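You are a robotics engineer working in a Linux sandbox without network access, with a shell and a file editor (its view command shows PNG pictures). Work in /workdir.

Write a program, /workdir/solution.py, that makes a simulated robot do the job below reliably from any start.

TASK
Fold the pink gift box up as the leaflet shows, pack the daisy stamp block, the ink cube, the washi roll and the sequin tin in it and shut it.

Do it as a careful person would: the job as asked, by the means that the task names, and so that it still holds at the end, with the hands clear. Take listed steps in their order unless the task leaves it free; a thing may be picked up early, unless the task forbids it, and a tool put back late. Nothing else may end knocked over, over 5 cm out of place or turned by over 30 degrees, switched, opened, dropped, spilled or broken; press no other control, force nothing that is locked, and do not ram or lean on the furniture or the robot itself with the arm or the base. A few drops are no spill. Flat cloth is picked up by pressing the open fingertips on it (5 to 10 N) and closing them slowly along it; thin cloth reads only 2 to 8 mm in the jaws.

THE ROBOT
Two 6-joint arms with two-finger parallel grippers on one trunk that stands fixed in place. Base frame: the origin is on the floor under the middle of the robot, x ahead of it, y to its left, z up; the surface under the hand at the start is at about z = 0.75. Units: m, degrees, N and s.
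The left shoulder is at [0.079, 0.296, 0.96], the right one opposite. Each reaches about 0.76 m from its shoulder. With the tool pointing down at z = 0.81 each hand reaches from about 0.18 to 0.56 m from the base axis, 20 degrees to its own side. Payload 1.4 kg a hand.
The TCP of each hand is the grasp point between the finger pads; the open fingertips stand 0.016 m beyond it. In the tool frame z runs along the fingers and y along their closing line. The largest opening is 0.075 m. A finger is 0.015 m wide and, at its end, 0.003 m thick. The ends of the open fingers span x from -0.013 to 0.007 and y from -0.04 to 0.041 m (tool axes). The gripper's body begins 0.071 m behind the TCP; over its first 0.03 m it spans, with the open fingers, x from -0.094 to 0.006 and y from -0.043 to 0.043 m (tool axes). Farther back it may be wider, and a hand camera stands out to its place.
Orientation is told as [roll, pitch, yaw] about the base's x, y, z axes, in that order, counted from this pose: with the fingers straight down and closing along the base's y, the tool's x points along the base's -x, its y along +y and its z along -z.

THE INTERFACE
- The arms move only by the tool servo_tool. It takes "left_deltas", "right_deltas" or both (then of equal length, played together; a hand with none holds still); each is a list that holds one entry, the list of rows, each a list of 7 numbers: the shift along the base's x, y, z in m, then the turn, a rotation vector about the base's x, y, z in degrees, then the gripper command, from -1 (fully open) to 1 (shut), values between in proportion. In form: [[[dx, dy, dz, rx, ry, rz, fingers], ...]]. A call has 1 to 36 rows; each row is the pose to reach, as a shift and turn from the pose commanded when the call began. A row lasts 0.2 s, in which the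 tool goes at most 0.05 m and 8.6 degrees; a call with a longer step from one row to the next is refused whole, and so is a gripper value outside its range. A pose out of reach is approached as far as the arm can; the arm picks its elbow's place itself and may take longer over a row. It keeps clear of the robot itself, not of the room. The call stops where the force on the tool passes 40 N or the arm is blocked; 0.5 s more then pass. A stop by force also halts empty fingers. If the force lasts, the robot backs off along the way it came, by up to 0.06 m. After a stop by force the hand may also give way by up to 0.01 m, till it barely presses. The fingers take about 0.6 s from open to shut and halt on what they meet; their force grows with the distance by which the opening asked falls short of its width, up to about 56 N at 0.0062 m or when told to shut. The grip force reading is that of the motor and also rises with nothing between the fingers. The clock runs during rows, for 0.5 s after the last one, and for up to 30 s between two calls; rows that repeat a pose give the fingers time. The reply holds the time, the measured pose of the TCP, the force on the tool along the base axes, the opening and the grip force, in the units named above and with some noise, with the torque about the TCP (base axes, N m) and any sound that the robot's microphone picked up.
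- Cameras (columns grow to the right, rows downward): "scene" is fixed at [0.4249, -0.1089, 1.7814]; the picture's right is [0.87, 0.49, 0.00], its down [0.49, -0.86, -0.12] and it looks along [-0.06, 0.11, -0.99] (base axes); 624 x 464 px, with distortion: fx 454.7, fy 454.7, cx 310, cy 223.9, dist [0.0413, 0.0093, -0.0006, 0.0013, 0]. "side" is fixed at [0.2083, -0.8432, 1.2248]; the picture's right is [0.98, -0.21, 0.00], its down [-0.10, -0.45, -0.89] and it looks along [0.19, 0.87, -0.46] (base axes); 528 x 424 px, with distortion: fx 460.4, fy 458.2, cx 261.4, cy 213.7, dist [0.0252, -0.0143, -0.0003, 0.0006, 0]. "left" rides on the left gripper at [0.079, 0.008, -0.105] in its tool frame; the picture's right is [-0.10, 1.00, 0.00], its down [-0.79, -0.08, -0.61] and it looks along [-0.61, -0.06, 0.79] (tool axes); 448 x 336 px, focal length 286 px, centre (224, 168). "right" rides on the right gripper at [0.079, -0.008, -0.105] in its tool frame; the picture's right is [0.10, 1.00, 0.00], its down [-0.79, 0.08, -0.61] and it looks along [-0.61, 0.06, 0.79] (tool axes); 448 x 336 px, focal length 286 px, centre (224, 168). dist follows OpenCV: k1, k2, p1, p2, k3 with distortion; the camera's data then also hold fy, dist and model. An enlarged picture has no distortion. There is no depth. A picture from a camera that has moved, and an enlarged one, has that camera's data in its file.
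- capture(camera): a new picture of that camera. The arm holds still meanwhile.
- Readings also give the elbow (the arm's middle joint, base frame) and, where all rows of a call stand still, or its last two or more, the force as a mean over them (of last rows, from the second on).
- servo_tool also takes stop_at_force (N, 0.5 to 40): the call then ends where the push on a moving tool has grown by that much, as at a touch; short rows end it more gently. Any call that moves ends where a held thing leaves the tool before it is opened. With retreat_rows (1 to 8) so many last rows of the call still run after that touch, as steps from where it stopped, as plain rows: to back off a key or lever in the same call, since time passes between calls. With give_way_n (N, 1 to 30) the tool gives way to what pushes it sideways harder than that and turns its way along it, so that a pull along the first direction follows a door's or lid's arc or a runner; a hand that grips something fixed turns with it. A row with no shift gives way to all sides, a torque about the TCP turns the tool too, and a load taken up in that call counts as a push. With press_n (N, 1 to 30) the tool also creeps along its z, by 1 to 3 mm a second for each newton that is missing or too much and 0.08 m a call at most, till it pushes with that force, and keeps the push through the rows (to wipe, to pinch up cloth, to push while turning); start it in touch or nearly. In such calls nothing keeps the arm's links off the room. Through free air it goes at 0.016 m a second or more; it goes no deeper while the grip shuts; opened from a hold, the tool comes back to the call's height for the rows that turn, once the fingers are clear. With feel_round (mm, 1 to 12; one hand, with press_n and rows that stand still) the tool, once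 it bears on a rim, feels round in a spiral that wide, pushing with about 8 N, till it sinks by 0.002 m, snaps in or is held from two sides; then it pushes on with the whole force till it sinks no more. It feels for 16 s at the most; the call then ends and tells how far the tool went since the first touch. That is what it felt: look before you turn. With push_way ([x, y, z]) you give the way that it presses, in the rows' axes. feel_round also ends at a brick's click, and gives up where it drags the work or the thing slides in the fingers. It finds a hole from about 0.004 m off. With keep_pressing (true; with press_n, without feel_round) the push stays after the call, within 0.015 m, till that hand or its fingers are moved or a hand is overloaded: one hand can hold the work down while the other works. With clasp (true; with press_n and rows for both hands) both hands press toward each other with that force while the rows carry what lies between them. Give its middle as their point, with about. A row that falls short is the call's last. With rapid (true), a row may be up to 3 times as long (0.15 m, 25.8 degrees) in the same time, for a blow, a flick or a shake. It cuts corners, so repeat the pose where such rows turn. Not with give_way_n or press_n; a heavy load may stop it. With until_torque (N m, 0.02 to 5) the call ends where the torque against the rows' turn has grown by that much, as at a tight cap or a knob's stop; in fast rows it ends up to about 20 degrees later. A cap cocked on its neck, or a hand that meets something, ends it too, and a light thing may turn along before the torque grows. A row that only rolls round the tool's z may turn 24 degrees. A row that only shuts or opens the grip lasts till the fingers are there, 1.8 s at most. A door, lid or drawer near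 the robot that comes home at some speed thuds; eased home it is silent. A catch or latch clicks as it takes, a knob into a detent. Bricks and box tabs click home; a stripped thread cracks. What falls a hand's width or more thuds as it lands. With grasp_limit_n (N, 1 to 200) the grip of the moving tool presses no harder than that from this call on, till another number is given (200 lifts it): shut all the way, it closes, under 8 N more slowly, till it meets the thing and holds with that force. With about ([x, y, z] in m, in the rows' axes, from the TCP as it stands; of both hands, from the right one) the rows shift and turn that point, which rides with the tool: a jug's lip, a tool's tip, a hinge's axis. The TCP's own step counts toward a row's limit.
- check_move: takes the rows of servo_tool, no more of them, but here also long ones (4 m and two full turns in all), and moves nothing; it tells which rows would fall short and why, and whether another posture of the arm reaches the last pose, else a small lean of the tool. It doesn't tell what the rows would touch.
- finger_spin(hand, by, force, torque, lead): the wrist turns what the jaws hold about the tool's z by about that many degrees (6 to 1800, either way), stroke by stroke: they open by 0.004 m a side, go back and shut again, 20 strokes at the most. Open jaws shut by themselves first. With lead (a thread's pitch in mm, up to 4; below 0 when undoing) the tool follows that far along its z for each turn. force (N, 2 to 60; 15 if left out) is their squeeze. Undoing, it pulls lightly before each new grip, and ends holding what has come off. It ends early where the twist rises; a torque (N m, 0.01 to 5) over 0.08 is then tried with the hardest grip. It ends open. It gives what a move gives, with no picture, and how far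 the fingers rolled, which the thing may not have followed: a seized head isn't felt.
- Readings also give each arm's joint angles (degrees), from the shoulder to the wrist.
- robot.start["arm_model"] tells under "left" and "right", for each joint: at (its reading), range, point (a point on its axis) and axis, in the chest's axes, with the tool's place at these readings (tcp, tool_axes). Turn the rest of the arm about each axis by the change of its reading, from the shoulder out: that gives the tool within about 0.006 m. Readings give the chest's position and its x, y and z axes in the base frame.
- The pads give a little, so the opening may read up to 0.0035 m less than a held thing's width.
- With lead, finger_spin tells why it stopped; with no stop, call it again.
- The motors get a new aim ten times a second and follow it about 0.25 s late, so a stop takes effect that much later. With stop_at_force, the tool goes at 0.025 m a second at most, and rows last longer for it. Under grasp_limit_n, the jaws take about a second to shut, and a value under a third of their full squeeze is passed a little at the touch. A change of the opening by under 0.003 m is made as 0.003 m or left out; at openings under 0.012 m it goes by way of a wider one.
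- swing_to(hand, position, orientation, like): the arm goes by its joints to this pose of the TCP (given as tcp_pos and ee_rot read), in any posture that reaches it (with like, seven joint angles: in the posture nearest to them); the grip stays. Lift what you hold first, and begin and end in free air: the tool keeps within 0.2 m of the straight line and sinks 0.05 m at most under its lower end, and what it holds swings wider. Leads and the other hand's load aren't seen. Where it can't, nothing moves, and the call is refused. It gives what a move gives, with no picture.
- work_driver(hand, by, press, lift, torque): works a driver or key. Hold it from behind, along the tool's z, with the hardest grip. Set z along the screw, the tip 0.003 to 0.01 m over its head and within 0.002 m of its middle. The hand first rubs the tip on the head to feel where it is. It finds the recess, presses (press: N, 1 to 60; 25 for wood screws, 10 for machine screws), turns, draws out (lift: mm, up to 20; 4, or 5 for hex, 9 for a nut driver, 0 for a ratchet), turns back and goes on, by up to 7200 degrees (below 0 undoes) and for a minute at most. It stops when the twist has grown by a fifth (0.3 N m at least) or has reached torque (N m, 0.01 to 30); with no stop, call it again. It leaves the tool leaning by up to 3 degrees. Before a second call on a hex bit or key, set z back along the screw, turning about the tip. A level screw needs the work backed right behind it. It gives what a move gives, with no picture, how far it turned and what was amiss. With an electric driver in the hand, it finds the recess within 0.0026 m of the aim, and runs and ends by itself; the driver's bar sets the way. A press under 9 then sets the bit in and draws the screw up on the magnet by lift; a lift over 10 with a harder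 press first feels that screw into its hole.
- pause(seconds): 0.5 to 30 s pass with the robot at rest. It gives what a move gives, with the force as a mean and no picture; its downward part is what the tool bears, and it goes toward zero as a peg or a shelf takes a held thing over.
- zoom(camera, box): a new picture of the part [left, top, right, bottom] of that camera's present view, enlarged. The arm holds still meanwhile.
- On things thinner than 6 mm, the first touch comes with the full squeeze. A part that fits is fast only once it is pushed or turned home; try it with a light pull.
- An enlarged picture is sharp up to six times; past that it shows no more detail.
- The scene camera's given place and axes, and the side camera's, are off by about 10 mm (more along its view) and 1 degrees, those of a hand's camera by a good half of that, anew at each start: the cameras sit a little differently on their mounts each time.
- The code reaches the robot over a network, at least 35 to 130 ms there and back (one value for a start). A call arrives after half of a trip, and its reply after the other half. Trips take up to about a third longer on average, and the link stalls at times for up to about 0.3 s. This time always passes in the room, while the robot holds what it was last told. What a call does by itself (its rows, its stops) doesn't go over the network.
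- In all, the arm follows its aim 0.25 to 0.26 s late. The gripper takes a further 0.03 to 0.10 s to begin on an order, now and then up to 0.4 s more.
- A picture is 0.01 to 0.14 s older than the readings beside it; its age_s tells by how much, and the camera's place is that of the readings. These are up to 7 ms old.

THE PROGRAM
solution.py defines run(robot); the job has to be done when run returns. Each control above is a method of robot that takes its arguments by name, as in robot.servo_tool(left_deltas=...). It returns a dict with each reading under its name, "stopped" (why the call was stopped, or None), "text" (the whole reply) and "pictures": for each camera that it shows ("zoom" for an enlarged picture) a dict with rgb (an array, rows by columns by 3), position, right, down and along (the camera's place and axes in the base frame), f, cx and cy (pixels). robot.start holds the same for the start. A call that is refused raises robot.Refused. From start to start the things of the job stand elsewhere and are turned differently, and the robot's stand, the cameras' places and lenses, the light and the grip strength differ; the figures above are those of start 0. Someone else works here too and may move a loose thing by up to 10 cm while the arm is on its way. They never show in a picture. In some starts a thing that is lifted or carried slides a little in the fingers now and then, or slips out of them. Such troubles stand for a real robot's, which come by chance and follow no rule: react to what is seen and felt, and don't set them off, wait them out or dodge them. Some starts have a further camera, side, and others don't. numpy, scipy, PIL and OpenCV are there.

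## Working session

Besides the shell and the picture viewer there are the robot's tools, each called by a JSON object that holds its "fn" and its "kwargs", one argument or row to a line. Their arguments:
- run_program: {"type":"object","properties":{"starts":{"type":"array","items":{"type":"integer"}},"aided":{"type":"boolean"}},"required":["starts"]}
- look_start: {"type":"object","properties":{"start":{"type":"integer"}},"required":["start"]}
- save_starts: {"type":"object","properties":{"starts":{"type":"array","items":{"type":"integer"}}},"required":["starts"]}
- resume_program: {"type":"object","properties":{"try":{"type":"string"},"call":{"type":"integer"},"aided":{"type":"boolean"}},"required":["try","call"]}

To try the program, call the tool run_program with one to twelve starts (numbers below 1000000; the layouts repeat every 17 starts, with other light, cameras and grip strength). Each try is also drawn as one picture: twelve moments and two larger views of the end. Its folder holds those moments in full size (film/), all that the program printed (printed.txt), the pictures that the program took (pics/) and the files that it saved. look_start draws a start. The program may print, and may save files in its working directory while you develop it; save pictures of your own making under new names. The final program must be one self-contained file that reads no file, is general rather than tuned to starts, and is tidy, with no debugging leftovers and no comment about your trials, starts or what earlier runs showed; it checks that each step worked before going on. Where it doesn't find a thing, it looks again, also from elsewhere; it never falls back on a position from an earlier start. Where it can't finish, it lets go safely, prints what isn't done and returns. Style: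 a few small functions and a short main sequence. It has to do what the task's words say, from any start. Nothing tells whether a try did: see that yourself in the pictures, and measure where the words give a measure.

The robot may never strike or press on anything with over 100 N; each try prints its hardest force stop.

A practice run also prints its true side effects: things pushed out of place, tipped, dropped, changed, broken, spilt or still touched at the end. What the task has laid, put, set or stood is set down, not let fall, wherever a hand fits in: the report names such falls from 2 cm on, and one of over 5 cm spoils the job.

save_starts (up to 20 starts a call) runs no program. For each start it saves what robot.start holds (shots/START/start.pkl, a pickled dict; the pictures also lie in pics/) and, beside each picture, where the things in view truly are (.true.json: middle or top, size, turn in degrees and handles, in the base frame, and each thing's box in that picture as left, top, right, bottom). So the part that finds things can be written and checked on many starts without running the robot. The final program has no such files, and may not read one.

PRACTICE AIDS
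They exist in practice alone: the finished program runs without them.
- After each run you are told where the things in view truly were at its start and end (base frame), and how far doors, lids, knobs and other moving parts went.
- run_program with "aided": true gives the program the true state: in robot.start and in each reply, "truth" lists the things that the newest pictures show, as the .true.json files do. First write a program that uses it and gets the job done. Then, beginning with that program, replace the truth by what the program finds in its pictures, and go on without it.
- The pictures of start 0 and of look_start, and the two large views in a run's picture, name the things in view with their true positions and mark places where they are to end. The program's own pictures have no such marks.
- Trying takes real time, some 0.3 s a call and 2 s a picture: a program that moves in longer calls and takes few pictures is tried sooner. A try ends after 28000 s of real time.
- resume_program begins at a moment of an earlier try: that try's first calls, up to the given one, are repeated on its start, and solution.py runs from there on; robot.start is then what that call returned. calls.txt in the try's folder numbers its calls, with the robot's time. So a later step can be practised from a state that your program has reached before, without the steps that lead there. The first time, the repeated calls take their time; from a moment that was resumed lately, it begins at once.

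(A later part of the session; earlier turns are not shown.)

View /tmp/m0.png

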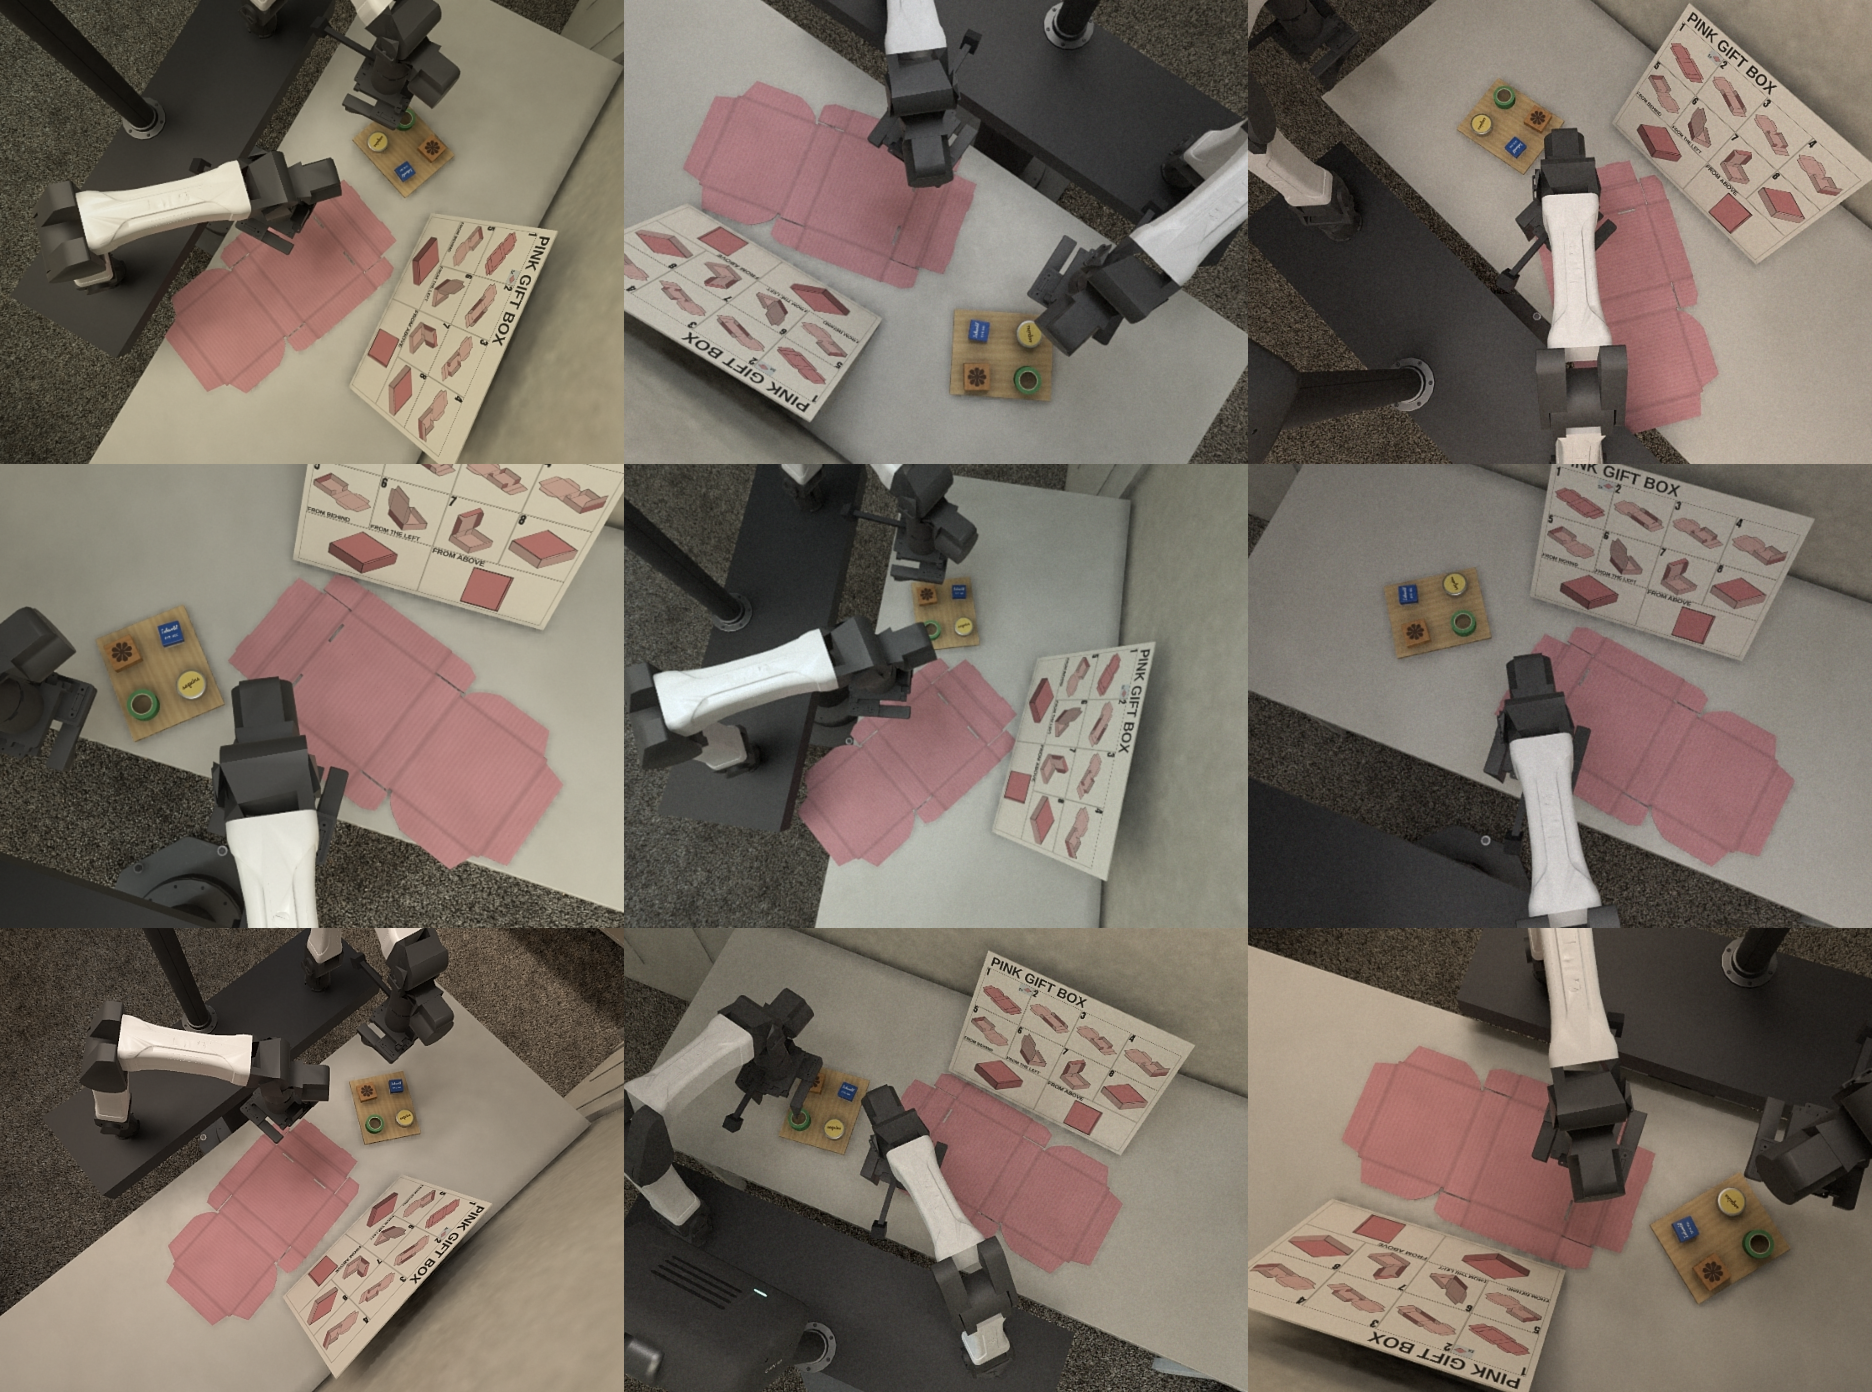

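View /tmp/m1.png

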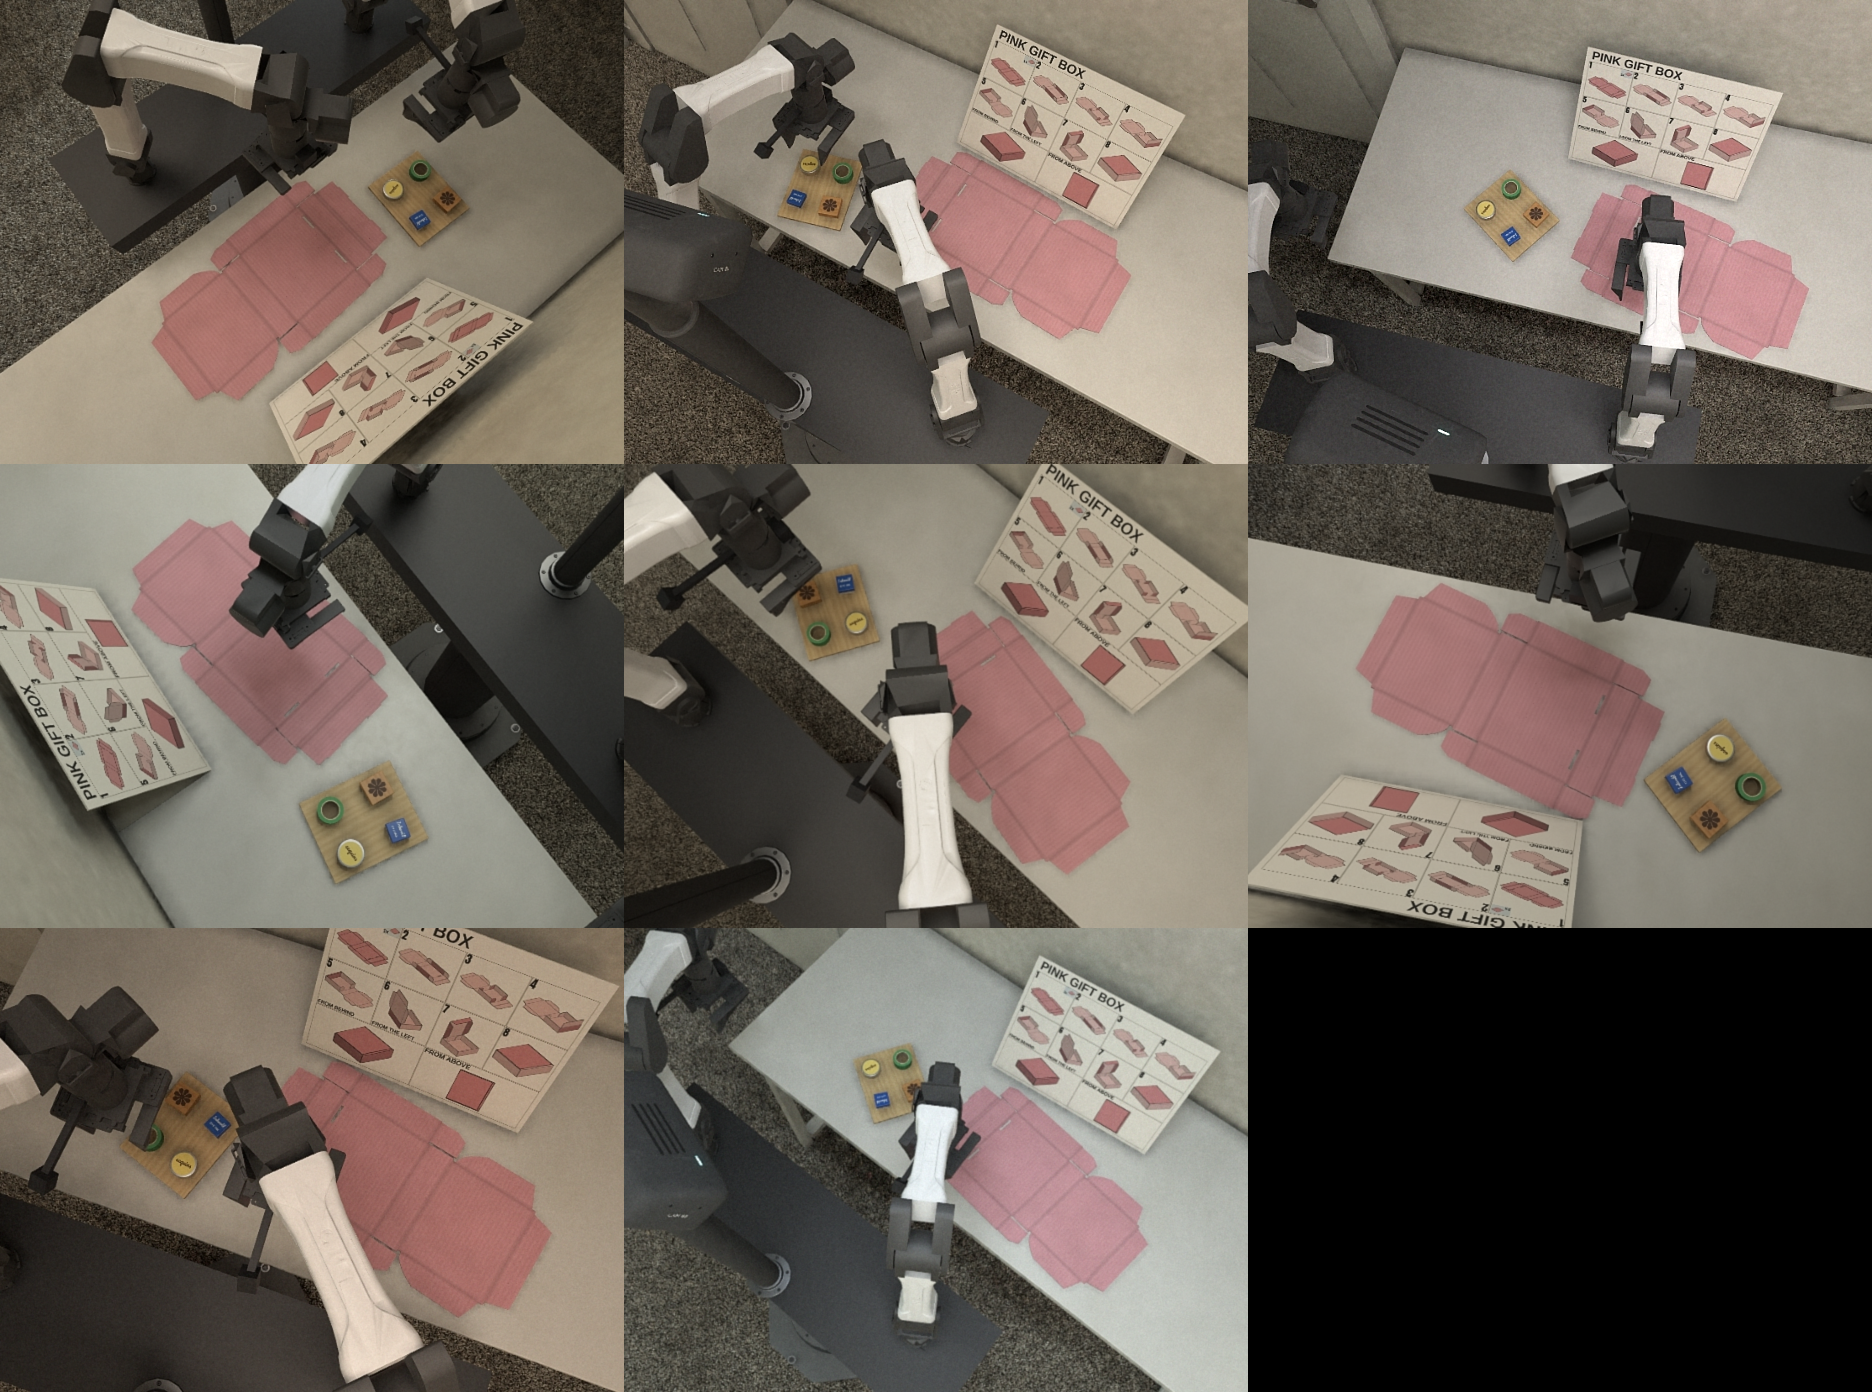

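```bash
cd /workdir; cat > solution.py <<'E'
import numpy as np, pickle, json
from PIL import Image
def run(robot):
    n=8
    s=robot.start
    dl=np.array([0.2,0.45,1.0])-s['left_tcp_pos']; dr=np.array([0.17,-0.55,1.0])-s['right_tcp_pos']
    mid=np.array([0.33,-0.3,1.0])-s['right_tcp_pos']
    n=14
    R=[list(mid*(i+1)/n)+[0,0,0,-1] for i in range(n)]+[list(mid+(dr-mid)*(i+1)/n)+[0,0,0,-1] for i in range(n)]
    L=[list(dl*(i+1)/2/n)+[0,0,0,-1] for i in range(2*n)]
    r=robot.servo_tool(left_deltas=[L],right_deltas=[R])
    print(r['text']); print(r.keys(), r['pictures'].keys())
    r=robot.capture(camera='scene')
    for t in r['truth']['things'] if isinstance(r['truth'],dict) else r['truth']: print(t)
    for box in ([330,20,570,230],[345,35,455,120],[440,70,550,155],[330,80,440,165],[410,115,520,200],[290,130,520,340],[280,140,400,230],[280,200,400,290],[380,190,520,290],[370,250,500,345]):
        r=robot.zoom(camera='scene',box=box)
        print({k:(v if k!='rgb' else v.shape) for k,v in r['pictures']['zoom'].items()})
E
```

```text
(no output)
```

{"fn": "run_program", "kwargs": {
  "starts": [10],
  "aided": true
}}

```text
start 10: the program ran to its end; ended at 8 s after 12 calls; force stops 0; side effects: none; picture: runs/002_start10/film.png
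truly, at the start (base frame, m): pink gift box middle [0.477, -0.131, 0.751], turned 176.0 degrees; daisy stamp block middle [0.346, 0.181, 0.768], turned 109.0 degrees; pink gift box inside top [0.477, -0.133, 0.753], turned 176.0 degrees; ink cube middle [0.326, 0.258, 0.768], turned 99.0 degrees; washi roll middle [0.433, 0.203, 0.768], turned -75.0 degrees; sequin tin middle [0.413, 0.281, 0.767], turned 115.0 degrees; order board middle [0.38, 0.231, 0.754], turned 105.0 degrees; pink gift box right front ear middle [0.365, -0.011, 0.751], turned to -0.0 degrees (shut 90.0, open 0.0); pink gift box right side middle [0.357, -0.123, 0.751], turned to 0.0 degrees (shut 90.0, open 0.0); pink gift box inner wall middle [0.489, 0.034, 0.751], turned to 0.0 degrees (shut 90.0, open 0.0); pink gift box right back ear middle [0.349, -0.233, 0.751], turned to 0.0 degrees (shut 90.0, open 0.0); pink gift box front wall middle [0.485, -0.021, 0.751], turned to -0.0 degrees (shut 90.0, open 0.0); pink gift box wall top middle [0.487, 0.007, 0.751], turned to -0.0 degrees (shut 90.0, open 0.0); pink gift box back wall middle [0.469, -0.242, 0.751], turned to -0.0 degrees (shut 90.0, open 0.0); pink gift box right lid wing middle [0.351, -0.342, 0.751], turned to 0.0 degrees (shut 90.0, open 0.0); pink gift box left front ear middle [0.605, -0.027, 0.751], turned to -0.0 degrees (shut 90.0, open 0.0)
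truly, at the end (base frame, m): pink gift box middle [0.477, -0.131, 0.751], turned 176.0 degrees; daisy stamp block middle [0.346, 0.181, 0.768], turned 109.0 degrees; pink gift box inside top [0.477, -0.133, 0.753], turned 176.0 degrees; ink cube middle [0.326, 0.258, 0.768], turned 99.0 degrees; washi roll middle [0.433, 0.203, 0.768], turned -75.0 degrees; sequin tin middle [0.413, 0.281, 0.767], turned 115.0 degrees; order board middle [0.38, 0.231, 0.754], turned 105.0 degrees; pink gift box right lid wing middle [0.351, -0.342, 0.751], turned to 0.0 degrees (shut 90.0, open 0.0); pink gift box lid flap middle [0.455, -0.448, 0.751], turned to 0.0 degrees (shut 90.0, open 0.0)
truly, parts that move: pink gift box right front ear turns from 90 (shut) to 0 (open) degrees: -0 at the start, -0 to -0 on the way, -0 at the end; pink gift box right side turns from 90 (shut) to 0 (open) degrees: 0 at the start, 0 to 0 on the way, 0 at the end; pink gift box inner wall turns from 90 (shut) to 0 (open) degrees: 0 at the start, 0 to 0 on the way, 0 at the end; pink gift box right back ear turns from 90 (shut) to 0 (open) degrees: 0 at the start, 0 to 0 on the way, 0 at the end; pink gift box front wall turns from 90 (shut) to 0 (open) degrees: -0 at the start, -0 to -0 on the way, -0 at the end; pink gift box wall top turns from 90 (shut) to 0 (open) degrees: -0 at the start, -0 to -0 on the way, -0 at the end; pink gift box back wall turns from 90 (shut) to 0 (open) degrees: -0 at the start, -0 to -0 on the way, -0 at the end; pink gift box right lid wing turns from 90 (shut) to 0 (open) degrees: 0 at the start, 0 to 0 on the way, 0 at the end
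rray([-0.7978, -0.4401, -0.4121]), 'along': array([ 0.3609,  0.1991, -0.9111]), 'f': 1398.0, 'cx': 7.5, 'cy': 444.9, 'age_s': 0.03, 'rgb': (458, 624, 3)}
{'position': array([-0.0704, -0.3499,  2.0768]), 'right': array([ 0.483 , -0.8756,  0.    ]), 'down': array([-0.7978, -0.4401, -0.4121]), 'along': array([ 0.3609,  0.1991, -0.9111]), 'f': 3453.5, 'cx': -173.3, 'cy': 1018.9, 'age_s': 0.034, 'rgb': (458, 624, 3)}
{'position': array([-0.0704, -0.3499,  2.0768]), 'right': array([ 0.483 , -0.8756,  0.    ]), 'down': array([-0.7978, -0.4401, -0.4121]), 'along': array([ 0.3609,  0.1991, -0.9111]), 'f': 3450.1, 'cx': -682.3, 'cy': 828.4, 'age_s': 0.021, 'rgb': (458, 624, 3)}
{'position': array([-0.0704, -0.3499,  2.0768]), 'right': array([ 0.483 , -0.8756,  0.    ]), 'down': array([-0.7978, -0.4401, -0.4121]), 'along': array([ 0.3609,  0.1991, -0.9111]), 'f': 3446.7, 'cx': -92.4, 'cy': 775.9, 'age_s': 0.031, 'rgb': (458, 624, 3)}
{'position': array([-0.0704, -0.3499,  2.0768]), 'right': array([ 0.483 , -0.8756,  0.    ]), 'down': array([-0.7978, -0.4401, -0.4121]), 'along': array([ 0.3609,  0.1991, -0.9111]), 'f': 3443.3, 'cx': -521.3, 'cy': 586.4, 'age_s': 0.028, 'rgb': (458, 624, 3)}
{'position': array([-0.0704, -0.3499,  2.0768]), 'right': array([ 0.483 , -0.8756,  0.    ]), 'down': array([-0.7978, -0.4401, -0.4121]), 'along': array([ 0.3609,  0.1991, -0.9111]), 'f': 1393.0, 'cx': 105.7, 'cy': 204.9, 'age_s': 0.022, 'rgb': (458, 624, 3)}
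{'position': array([-0.0704, -0.3499,  2.0768]), 'right': array([ 0.483 , -0.8756,  0.    ]), 'down': array([-0.7978, -0.4401, -0.4121]), 'along': array([ 0.3609,  0.1991, -0.9111]), 'f': 3250.8, 'cx': 159.2, 'cy': 427.1, 'age_s': 0.043, 'rgb': (458, 624, 3)}
{'position': array([-0.0704, -0.3499,  2.0768]), 'right': array([ 0.483 , -0.8756,  0.    ]), 'down': array([-0.7978, -0.4401, -0.4121]), 'along': array([ 0.3609,  0.1991, -0.9111]), 'f': 3247.7, 'cx': 159.3, 'cy': 121.5, 'age_s': 0.04, 'rgb': (458, 624, 3)}
{'position': array([-0.0704, -0.3499,  2.0768]), 'right': array([ 0.483 , -0.8756,  0.    ]), 'down': array([-0.7978, -0.4401, -0.4121]), 'along': array([ 0.3609,  0.1991, -0.9111]), 'f': 2863.5, 'cx': -314.0, 'cy': 156.9, 'age_s': 0.013, 'rgb': (458, 624, 3)}
{'position': array([-0.0704, -0.3499,  2.0768]), 'right': array([ 0.483 , -0.8756,  0.    ]), 'down': array([-0.7978, -0.4401, -0.4121]), 'along': array([ 0.3609,  0.1991, -0.9111]), 'f': 3076.9, 'cx': -288.9, 'cy': -125.5, 'age_s': 0.034, 'rgb': (458, 624, 3)}
```

```bash
cd /workdir; ls runs/*/ runs/002_start10/pics runs/002_start10/film; head -c 5000 runs/002_start10/printed.txt; cat runs/002_start10/calls.txt | cut -c1-200
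cat > mont.py <<'E'
import sys
from PIL import Image
def mont(files,out,cols=3,w=None):
    ims=[Image.open(f).convert('RGB') if isinstance(f,str) else f for f in files]
    if w: ims=[i.resize((w,int(i.size[1]*w/i.size[0])),Image.LANCZOS) for i in ims]
    W=max(i.size[0] for i in ims);H=max(i.size[1] for i in ims)
    M=Image.new('RGB',(W*min(cols,len(ims)),H*((len(ims)+cols-1)//cols)))
    for k,i in enumerate(ims): M.paste(i,(W*(k%cols),H*(k//cols)))
    M.save(out)
if __name__=='__main__':
    mont(sys.argv[4:],sys.argv[1],int(sys.argv[2]),int(sys.argv[3]))
E
python3 mont.py /tmp/m0.png 2 0 $(ls runs/002_start10/pics/*zoom.png | sed -n 2,5p);python3 mont.py /tmp/m1.png 3 0 $(ls runs/002_start10/pics/*zoom.png | sed -n '1p;6,10p')
```

```text
runs/002_start10/:
calls.txt
film
film.png
pics
printed.txt
solution.py

runs/002_start10/film:
00_0s.png
01_0s.png
02_6s.png
03_6s.png
04_6s.png
05_6s.png
06_6s.png
07_6s.png
08_6s.png
09_6s.png
10_8s.png
11_8s.png

runs/002_start10/pics:
000_left.json
000_left.png
000_right.json
000_right.png
000_scene.json
000_scene.png
000_side.json
000_side.png
003_scene.json
003_scene.png
004_zoom.json
004_zoom.png
005_zoom.json
005_zoom.png
006_zoom.json
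006_zoom.png
007_zoom.json
007_zoom.png
008_zoom.json
008_zoom.png
009_zoom.json
009_zoom.png
010_zoom.json
010_zoom.png
011_zoom.json
011_zoom.png
012_zoom.json
012_zoom.png
013_zoom.json
013_zoom.png
time: 6.2
left_tcp_pos: [0.2021, 0.4506, 0.9976]
left_ee_rot: [0.6, 0.2, 0.5]
left_ft_force: [1.1, 0.5, -0.2]
left_torque: [0.04, -0.01, 0.02]
left_opening: 0.0749
left_grasp_force: 0.0
left_joint angles: [-38.6, -7.2, 0.0, 107.4, 79.6, 90.6, -38.1]
left_elbow: [0.05, 0.2919, 1.222]
right_tcp_pos: [0.166, -0.5448, 0.9996]
right_ee_rot: [-0.9, 1.3, -0.6]
right_ft_force: [-1.3, 1.7, -0.8]
right_torque: [0.02, 0.01, -0.01]
right_opening: 0.0749
right_grasp_force: 0.1
right_joint angles: [-57.6, 3.4, 0.0, 96.9, 79.7, 91.6, -57.0]
right_elbow: [0.079, -0.33, 1.2239]
left joints allow a turn about the tool's z of: [80.0, -170.0]
right joints allow a turn about the tool's z of: [190.0, -50.0]
chest position: [-0.0001, 0.0002, 0.96]
chest axes: [[1.0, 0.0, 0.0], [0.0, 1.0, 0.0], [0.0, 0.0, 1.0]]
dict_keys(['stopped', 'text', 'time', 'left_tcp_pos', 'left_ee_rot', 'left_ft_force', 'left_torque', 'left_opening', 'left_grasp_force', 'left_joint angles', 'left_elbow', 'right_tcp_pos', 'right_ee_rot', 'right_ft_force', 'right_torque', 'right_opening', 'right_grasp_force', 'right_joint angles', 'right_elbow', "left joints allow a turn about the tool's z of", "right joints allow a turn about the tool's z of", 'chest position', 'chest axes', 'truth', 'pictures']) dict_keys([])
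{'name': 'pink gift box', 'centre': [0.477, -0.131, 0.751], 'size': [0.193, 0.173, 0.003], 'yaw': 176.0, 'tilt': 0, 'foot_top_z': [0.75, 0.753]}
{'name': 'daisy stamp block', 'centre': [0.346, 0.181, 0.768], 'size': [0.045, 0.045, 0.02], 'yaw': 109.0, 'tilt': 0, 'foot_top_z': [0.758, 0.778]}
{'name': 'pink gift box inside', 'top': [0.477, -0.133, 0.753], 'size': [0.166, 0.136], 'yaw': 176.0}
{'name': 'ink cube', 'centre': [0.326, 0.258, 0.768], 'size': [0.034, 0.034, 0.02], 'yaw': 99.0, 'tilt': 0, 'foot_top_z': [0.758, 0.778]}
{'name': 'washi roll', 'centre': [0.433, 0.203, 0.768], 'size': [0.046, 0.046, 0.02], 'yaw': -75.0, 'tilt': 0, 'foot_top_z': [0.758, 0.778]}
{'name': 'sequin tin', 'centre': [0.413, 0.281, 0.767], 'size': [0.048, 0.048, 0.019], 'yaw': 115.0, 'tilt': 0, 'foot_top_z': [0.758, 0.777]}
{'name': 'order board', 'centre': [0.38, 0.231, 0.754], 'size': [0.15, 0.18, 0.008], 'yaw': 105.0, 'tilt': 0, 'foot_top_z': [0.75, 0.758]}
{'name': 'pink gift box right lid wing', 'centre': [0.351, -0.342, 0.751], 'handles': [[0.337, -0.352, 0.751]], 'moves': 'turns', 'axis': [0.07, 1.0, 0.0], 'pivot': [0.37, -0.341, 0.751], 'now': 0.0, 'shut_open': [90.0, 0.0]}
{'name': 'pink gift box lid flap', 'centre': [0.455, -0.448, 0.751], 'handles': [[0.454, -0.46, 0.751]], 'moves': 'turns', 'axis': [-1.0, 0.07, 0.0], 'pivot': [0.456, -0.428, 0.751], 'now': 0.0, 'shut_open': [90.0, 0.0]}
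{'position': array([-0.0704, -0.3499,  2.0768]), 'right': array([ 0.483 , -0.8756,  0.    ]), 'down': array([-0.7978, -0.4401, -0.4121]), 'along': array([ 0.3609,  0.1991, -0.9111]), 'f': 1398.0, 'cx': 7.5, 'cy': 444.9, 'age_s': 0.03, 'rgb': (458, 624, 3)}
{'position': array([-0.0704, -0.3499,  2.0768]), 'right': array([ 0.483 , -0.8756,  0.    ]), 'down': array([-0.7978, -0.4401, -0.4121]), 'along': array([ 0.3609,  0.1991, -0.9111]), 'f': 3453.5, 'cx': -173.3, 'cy': 1018.9, 'age_s': 0.034, 'rgb': (458, 624, 3)}
{'position': array([-0.0704, -0.3499,  2.0768]), 'right': array([ 0.483 , -0.8756,  0.    ]), 'down': array([-0.7978, -0.4401, -0.4121]), 'along': array([ 0.3609,  0.1991, -0.9111]), 'f': 3450.1, 'cx': -682.3, 'cy': 828.4, 'age_s': 0.021, 'rgb': (458, 624, 3)}
{'position': array([-0.0704, -0.3499,  2.0768]), 'right': array([ 0.483 , -0.8756,  0.    ]), 'down': array([-0.7978, -0.4401, -0.4121]), 'along': array([ 0.3609,  0.1991, -0.9111]), 'f': 3446.7, 'cx': -92.4, 'cy': 775.9, 'age_s': 0.031, 'rgb': (458, 624, 3)}
{'position': array([-0.0704, -0.3499,  2.0768]), 'right': array([ 0.483 , -0.8756,  0.    ]), 'down': array([-0.7978, -0.4401, -0.4121]), 'along': array([ 0.3609,  0.1991, -0.9111]), 'f': 3443.3, 'cx': -521.3, 'cy': 586.4, 'age_s': 0.028, 'rgb': (458, 624, 3)}
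{'position': array([-0.0704, -0.3499,  2.0768]), 'right': array([ 0.483 , -0.8756,  0.    ]), 'down': array([-0.7978, -0.4401, -0.4121]), 'along': array([ 0.3609,  0.1991, -0.9111]), 'f': 1393.0, 'cx': 105.7, 'cy': 204.9, 'age_s': 0.022, 'rgb': (458, 624, 3)}
{'position': array([-0.0704, -0.3499,  2.0768]), 'right': array([ 0.483 , -0.8756,  0.    ]), 'down': array([-0.7978, -0.4401, -0.4121]), 'along': array([ 0.3609,  0.1991, -0.9111]), 'f': 3250.8, 'cx': 159.2, 'cy': 427.1, 'age_s': 0.043, 'rgb': (458, 624, 3)}
{'position': array([-0.0704, -0.3499,  2.0768]), 'right': array([ 0.483 , -0.8756,  0.    ]), 'down': array([-0.7978, -0.4401, -0.4121]), 'along': array([ 0.3609,  0.1991, -0.9111]), 'f': 3247.7, 'cx': 159.3, 'cy': 121.5, 'age_s': 0.04, 'rgb': (458, 624, 3)}
{'position': array([-0.0704, -0.3499,  2.0768]), 'right': array([ 0.483 , -0.8756,  0.    ]), 'down': array([-0.7978, -0.4401, -0.4121]), 'along': array([ 0.3609,  0.1991, -0.9111]), 'f': 2863.5, 'cx': -314.0, 'cy': 156.9, 'age_s': 0.011 6.2 s servo_tool
2 6.3 s capture
3 6.4 s zoom
4 6.6 s zoom
5 6.7 s zoom
6 6.8 s zoom
7 7.0 s zoom
8 7.1 s zoom
9 7.2 s zoom
10 7.4 s zoom
11 7.5 s zoom
12 7.6 s zoom
```

View /tmp/m0.png

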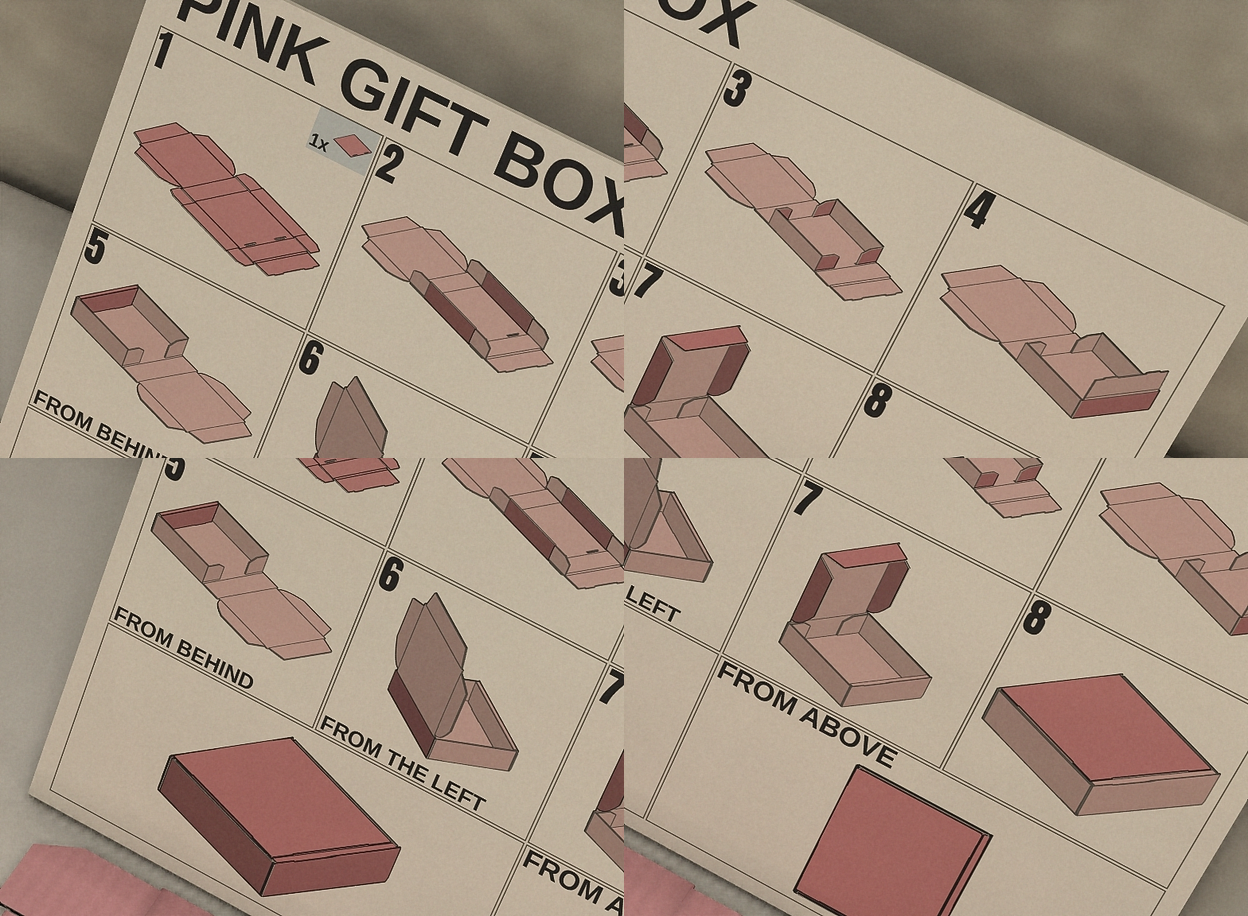

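View /tmp/m1.png

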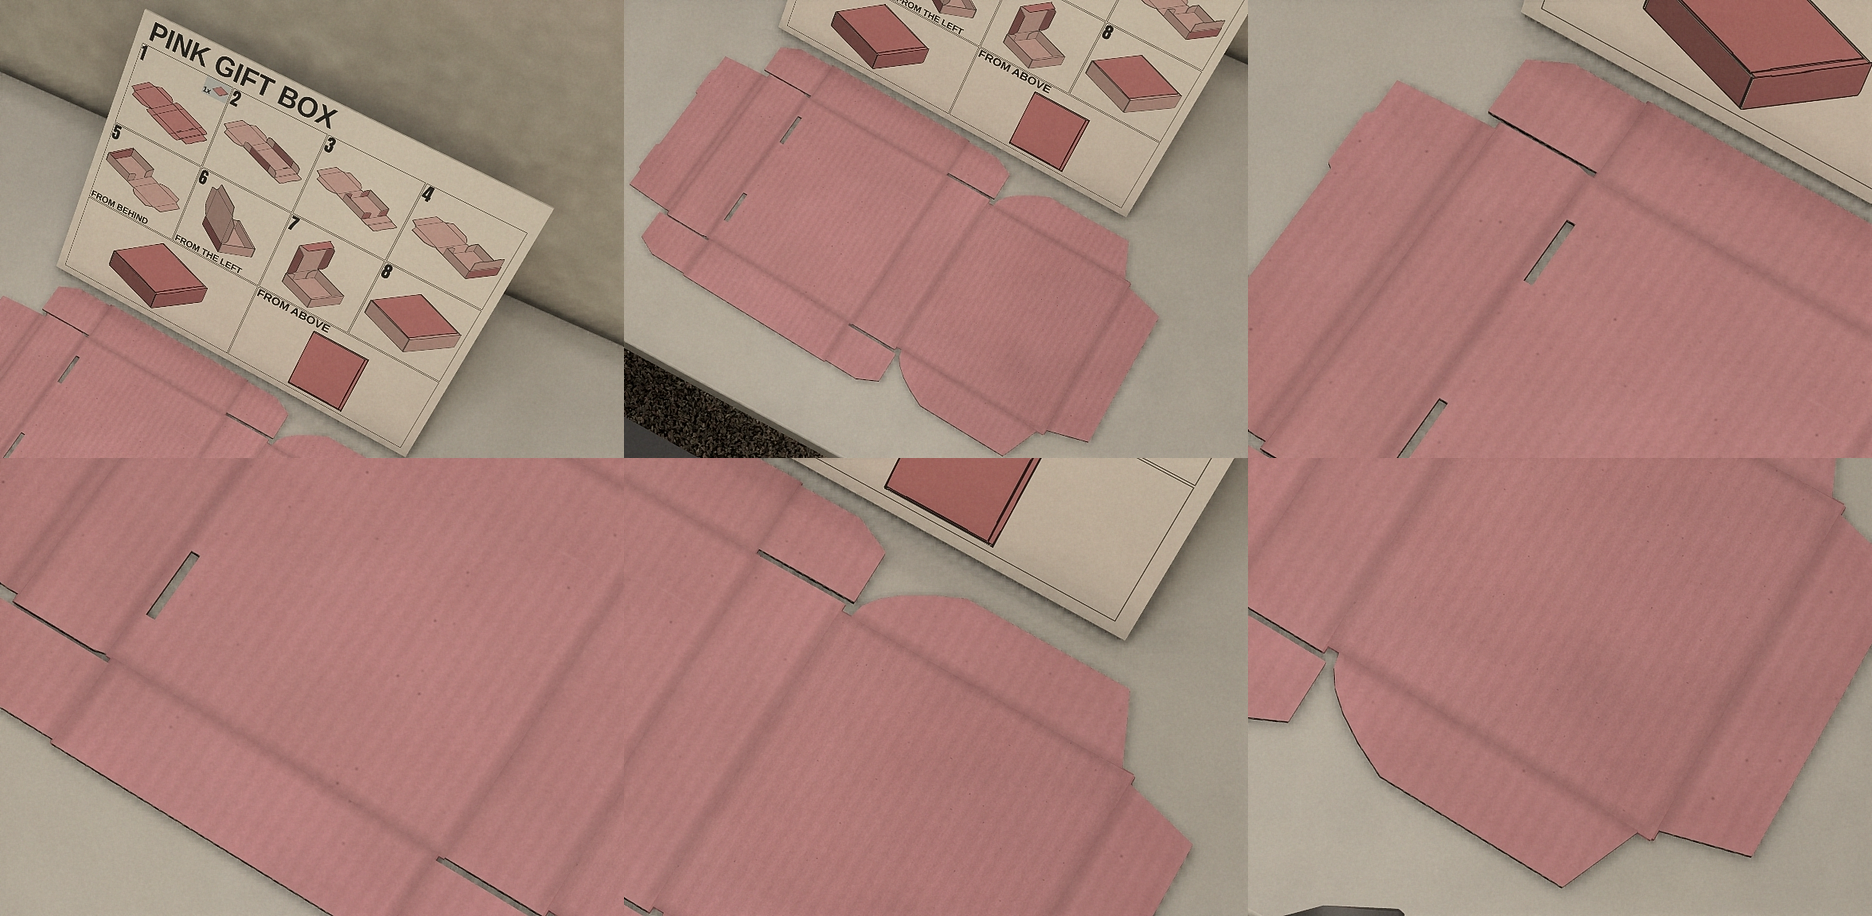

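```bash
cd /workdir; pip list 2>/dev/null | head -40; cat > /tmp/a.py <<'E'
import json,glob,pickle
import numpy as np, collections
acc=collections.defaultdict(list)
for s in range(17):
    th={}
    for f in glob.glob(f'shots/{s}/pics/*.true.json'):
        for t in json.load(open(f))['things']: th[t['name']]=t
    b=th['pink gift box']; a=np.radians(b['yaw']-180); R=np.array([[np.cos(a),-np.sin(a)],[np.sin(a),np.cos(a)]])
    for n,t in th.items():
        if 'moves' in t:
            f=lambda p:R.T@(np.array(p[:2])-b['centre'][:2])
            acc[n].append(np.r_[f(t['centre']),f(t['pivot']),f(t.get('handles',[b['centre']])[0]),t['centre'][2],t['pivot'][2]])
for n,v in sorted(acc.items()): print(n,len(v),np.round(np.mean(v,0)*1000,1))
E
python3 /tmp/a.py
cat > /tmp/b.py <<'E'
import json,numpy as np,cv2
from PIL import Image
def rect(f,c,a,z=0.752,s=3500,U=0.16,V0=-0.36,V1=0.21):
    J=json.load(open(f[:-3]+'json')); im=np.array(Image.open(f).convert('RGB'))
    v,u=np.meshgrid(V1-np.arange(int((V1-V0)*s))/s,U-np.arange(int(2*U*s))/s)
    a=np.radians(a)
    P=np.stack([c[0]+u*np.cos(a)-v*np.sin(a),c[1]+u*np.sin(a)+v*np.cos(a),z+0*u],-1)-J['position']
    Z=P@J['along']; x=P@J['right']/Z*J['f']+J['cx']; y=P@J['down']/Z*J['f']+J['cy']
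    return cv2.remap(im,x.astype('f4'),y.astype('f4'),cv2.INTER_CUBIC),(x>2)&(y>2)&(x<im.shape[1]-3)&(y<im.shape[0]-3)
out=None
for k in (9,10,11,12,13):
    im,m=rect(f'runs/002_start10/pics/{k:03d}_zoom.png',(0.477,-0.131),-4,U=0.18,V0=-0.37,V1=0.22,s=3000)
    if out is None: out=im
    else: out[m]=im[m]
Image.fromarray(out).save('/tmp/m0.png')
E
python3 /tmp/b.py
```

```text
pink gift box back wall 17 [-2.000e-01 -1.107e+02 -2.000e-01 -8.670e+01  0.000e+00  0.000e+00
  7.510e+02  7.510e+02]
pink gift box front wall 17 [ 1.000e-01  1.109e+02 -1.000e-01  8.660e+01  0.000e+00  0.000e+00
  7.510e+02  7.510e+02]
pink gift box inner wall 17 [1.000e-01 1.651e+02 1.000e-01 1.413e+02 1.000e-01 1.807e+02 7.510e+02
 7.510e+02]
pink gift box left back ear 1 [ 120.6 -110.6  121.4  -83.3  110.9 -131.3  751.   751. ]
pink gift box left front ear 8 [120.2 112.5 121.1  83.4 110.7 135.4 751.  751. ]
pink gift box left side 12 [ 1.206e+02 -1.000e-01  9.630e+01 -1.000e-01  0.000e+00  0.000e+00
  7.510e+02  7.510e+02]
pink gift box lid 6 [-6.000e-01 -2.162e+02 -2.000e-01 -1.346e+02  0.000e+00  0.000e+00
  7.510e+02  7.510e+02]
pink gift box right back ear 17 [-120.6 -110.  -121.3  -83.1 -116.4 -130.4  751.   751. ]
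pink gift box right front ear 17 [-120.4  112.7 -121.2   83.4 -116.2  135.6  751.   751. ]
pink gift box right lid wing 12 [-111.1 -219.3  -92.3 -216.1 -124.4 -230.2  751.   751. ]
pink gift box right side 17 [-1.206e+02  1.000e-01 -9.650e+01  2.000e-01  0.000e+00  0.000e+00
  7.510e+02  7.510e+02]
pink gift box wall top 17 [1.000e-01 1.382e+02 0.000e+00 1.347e+02 0.000e+00 0.000e+00 7.510e+02
 7.510e+02]
```

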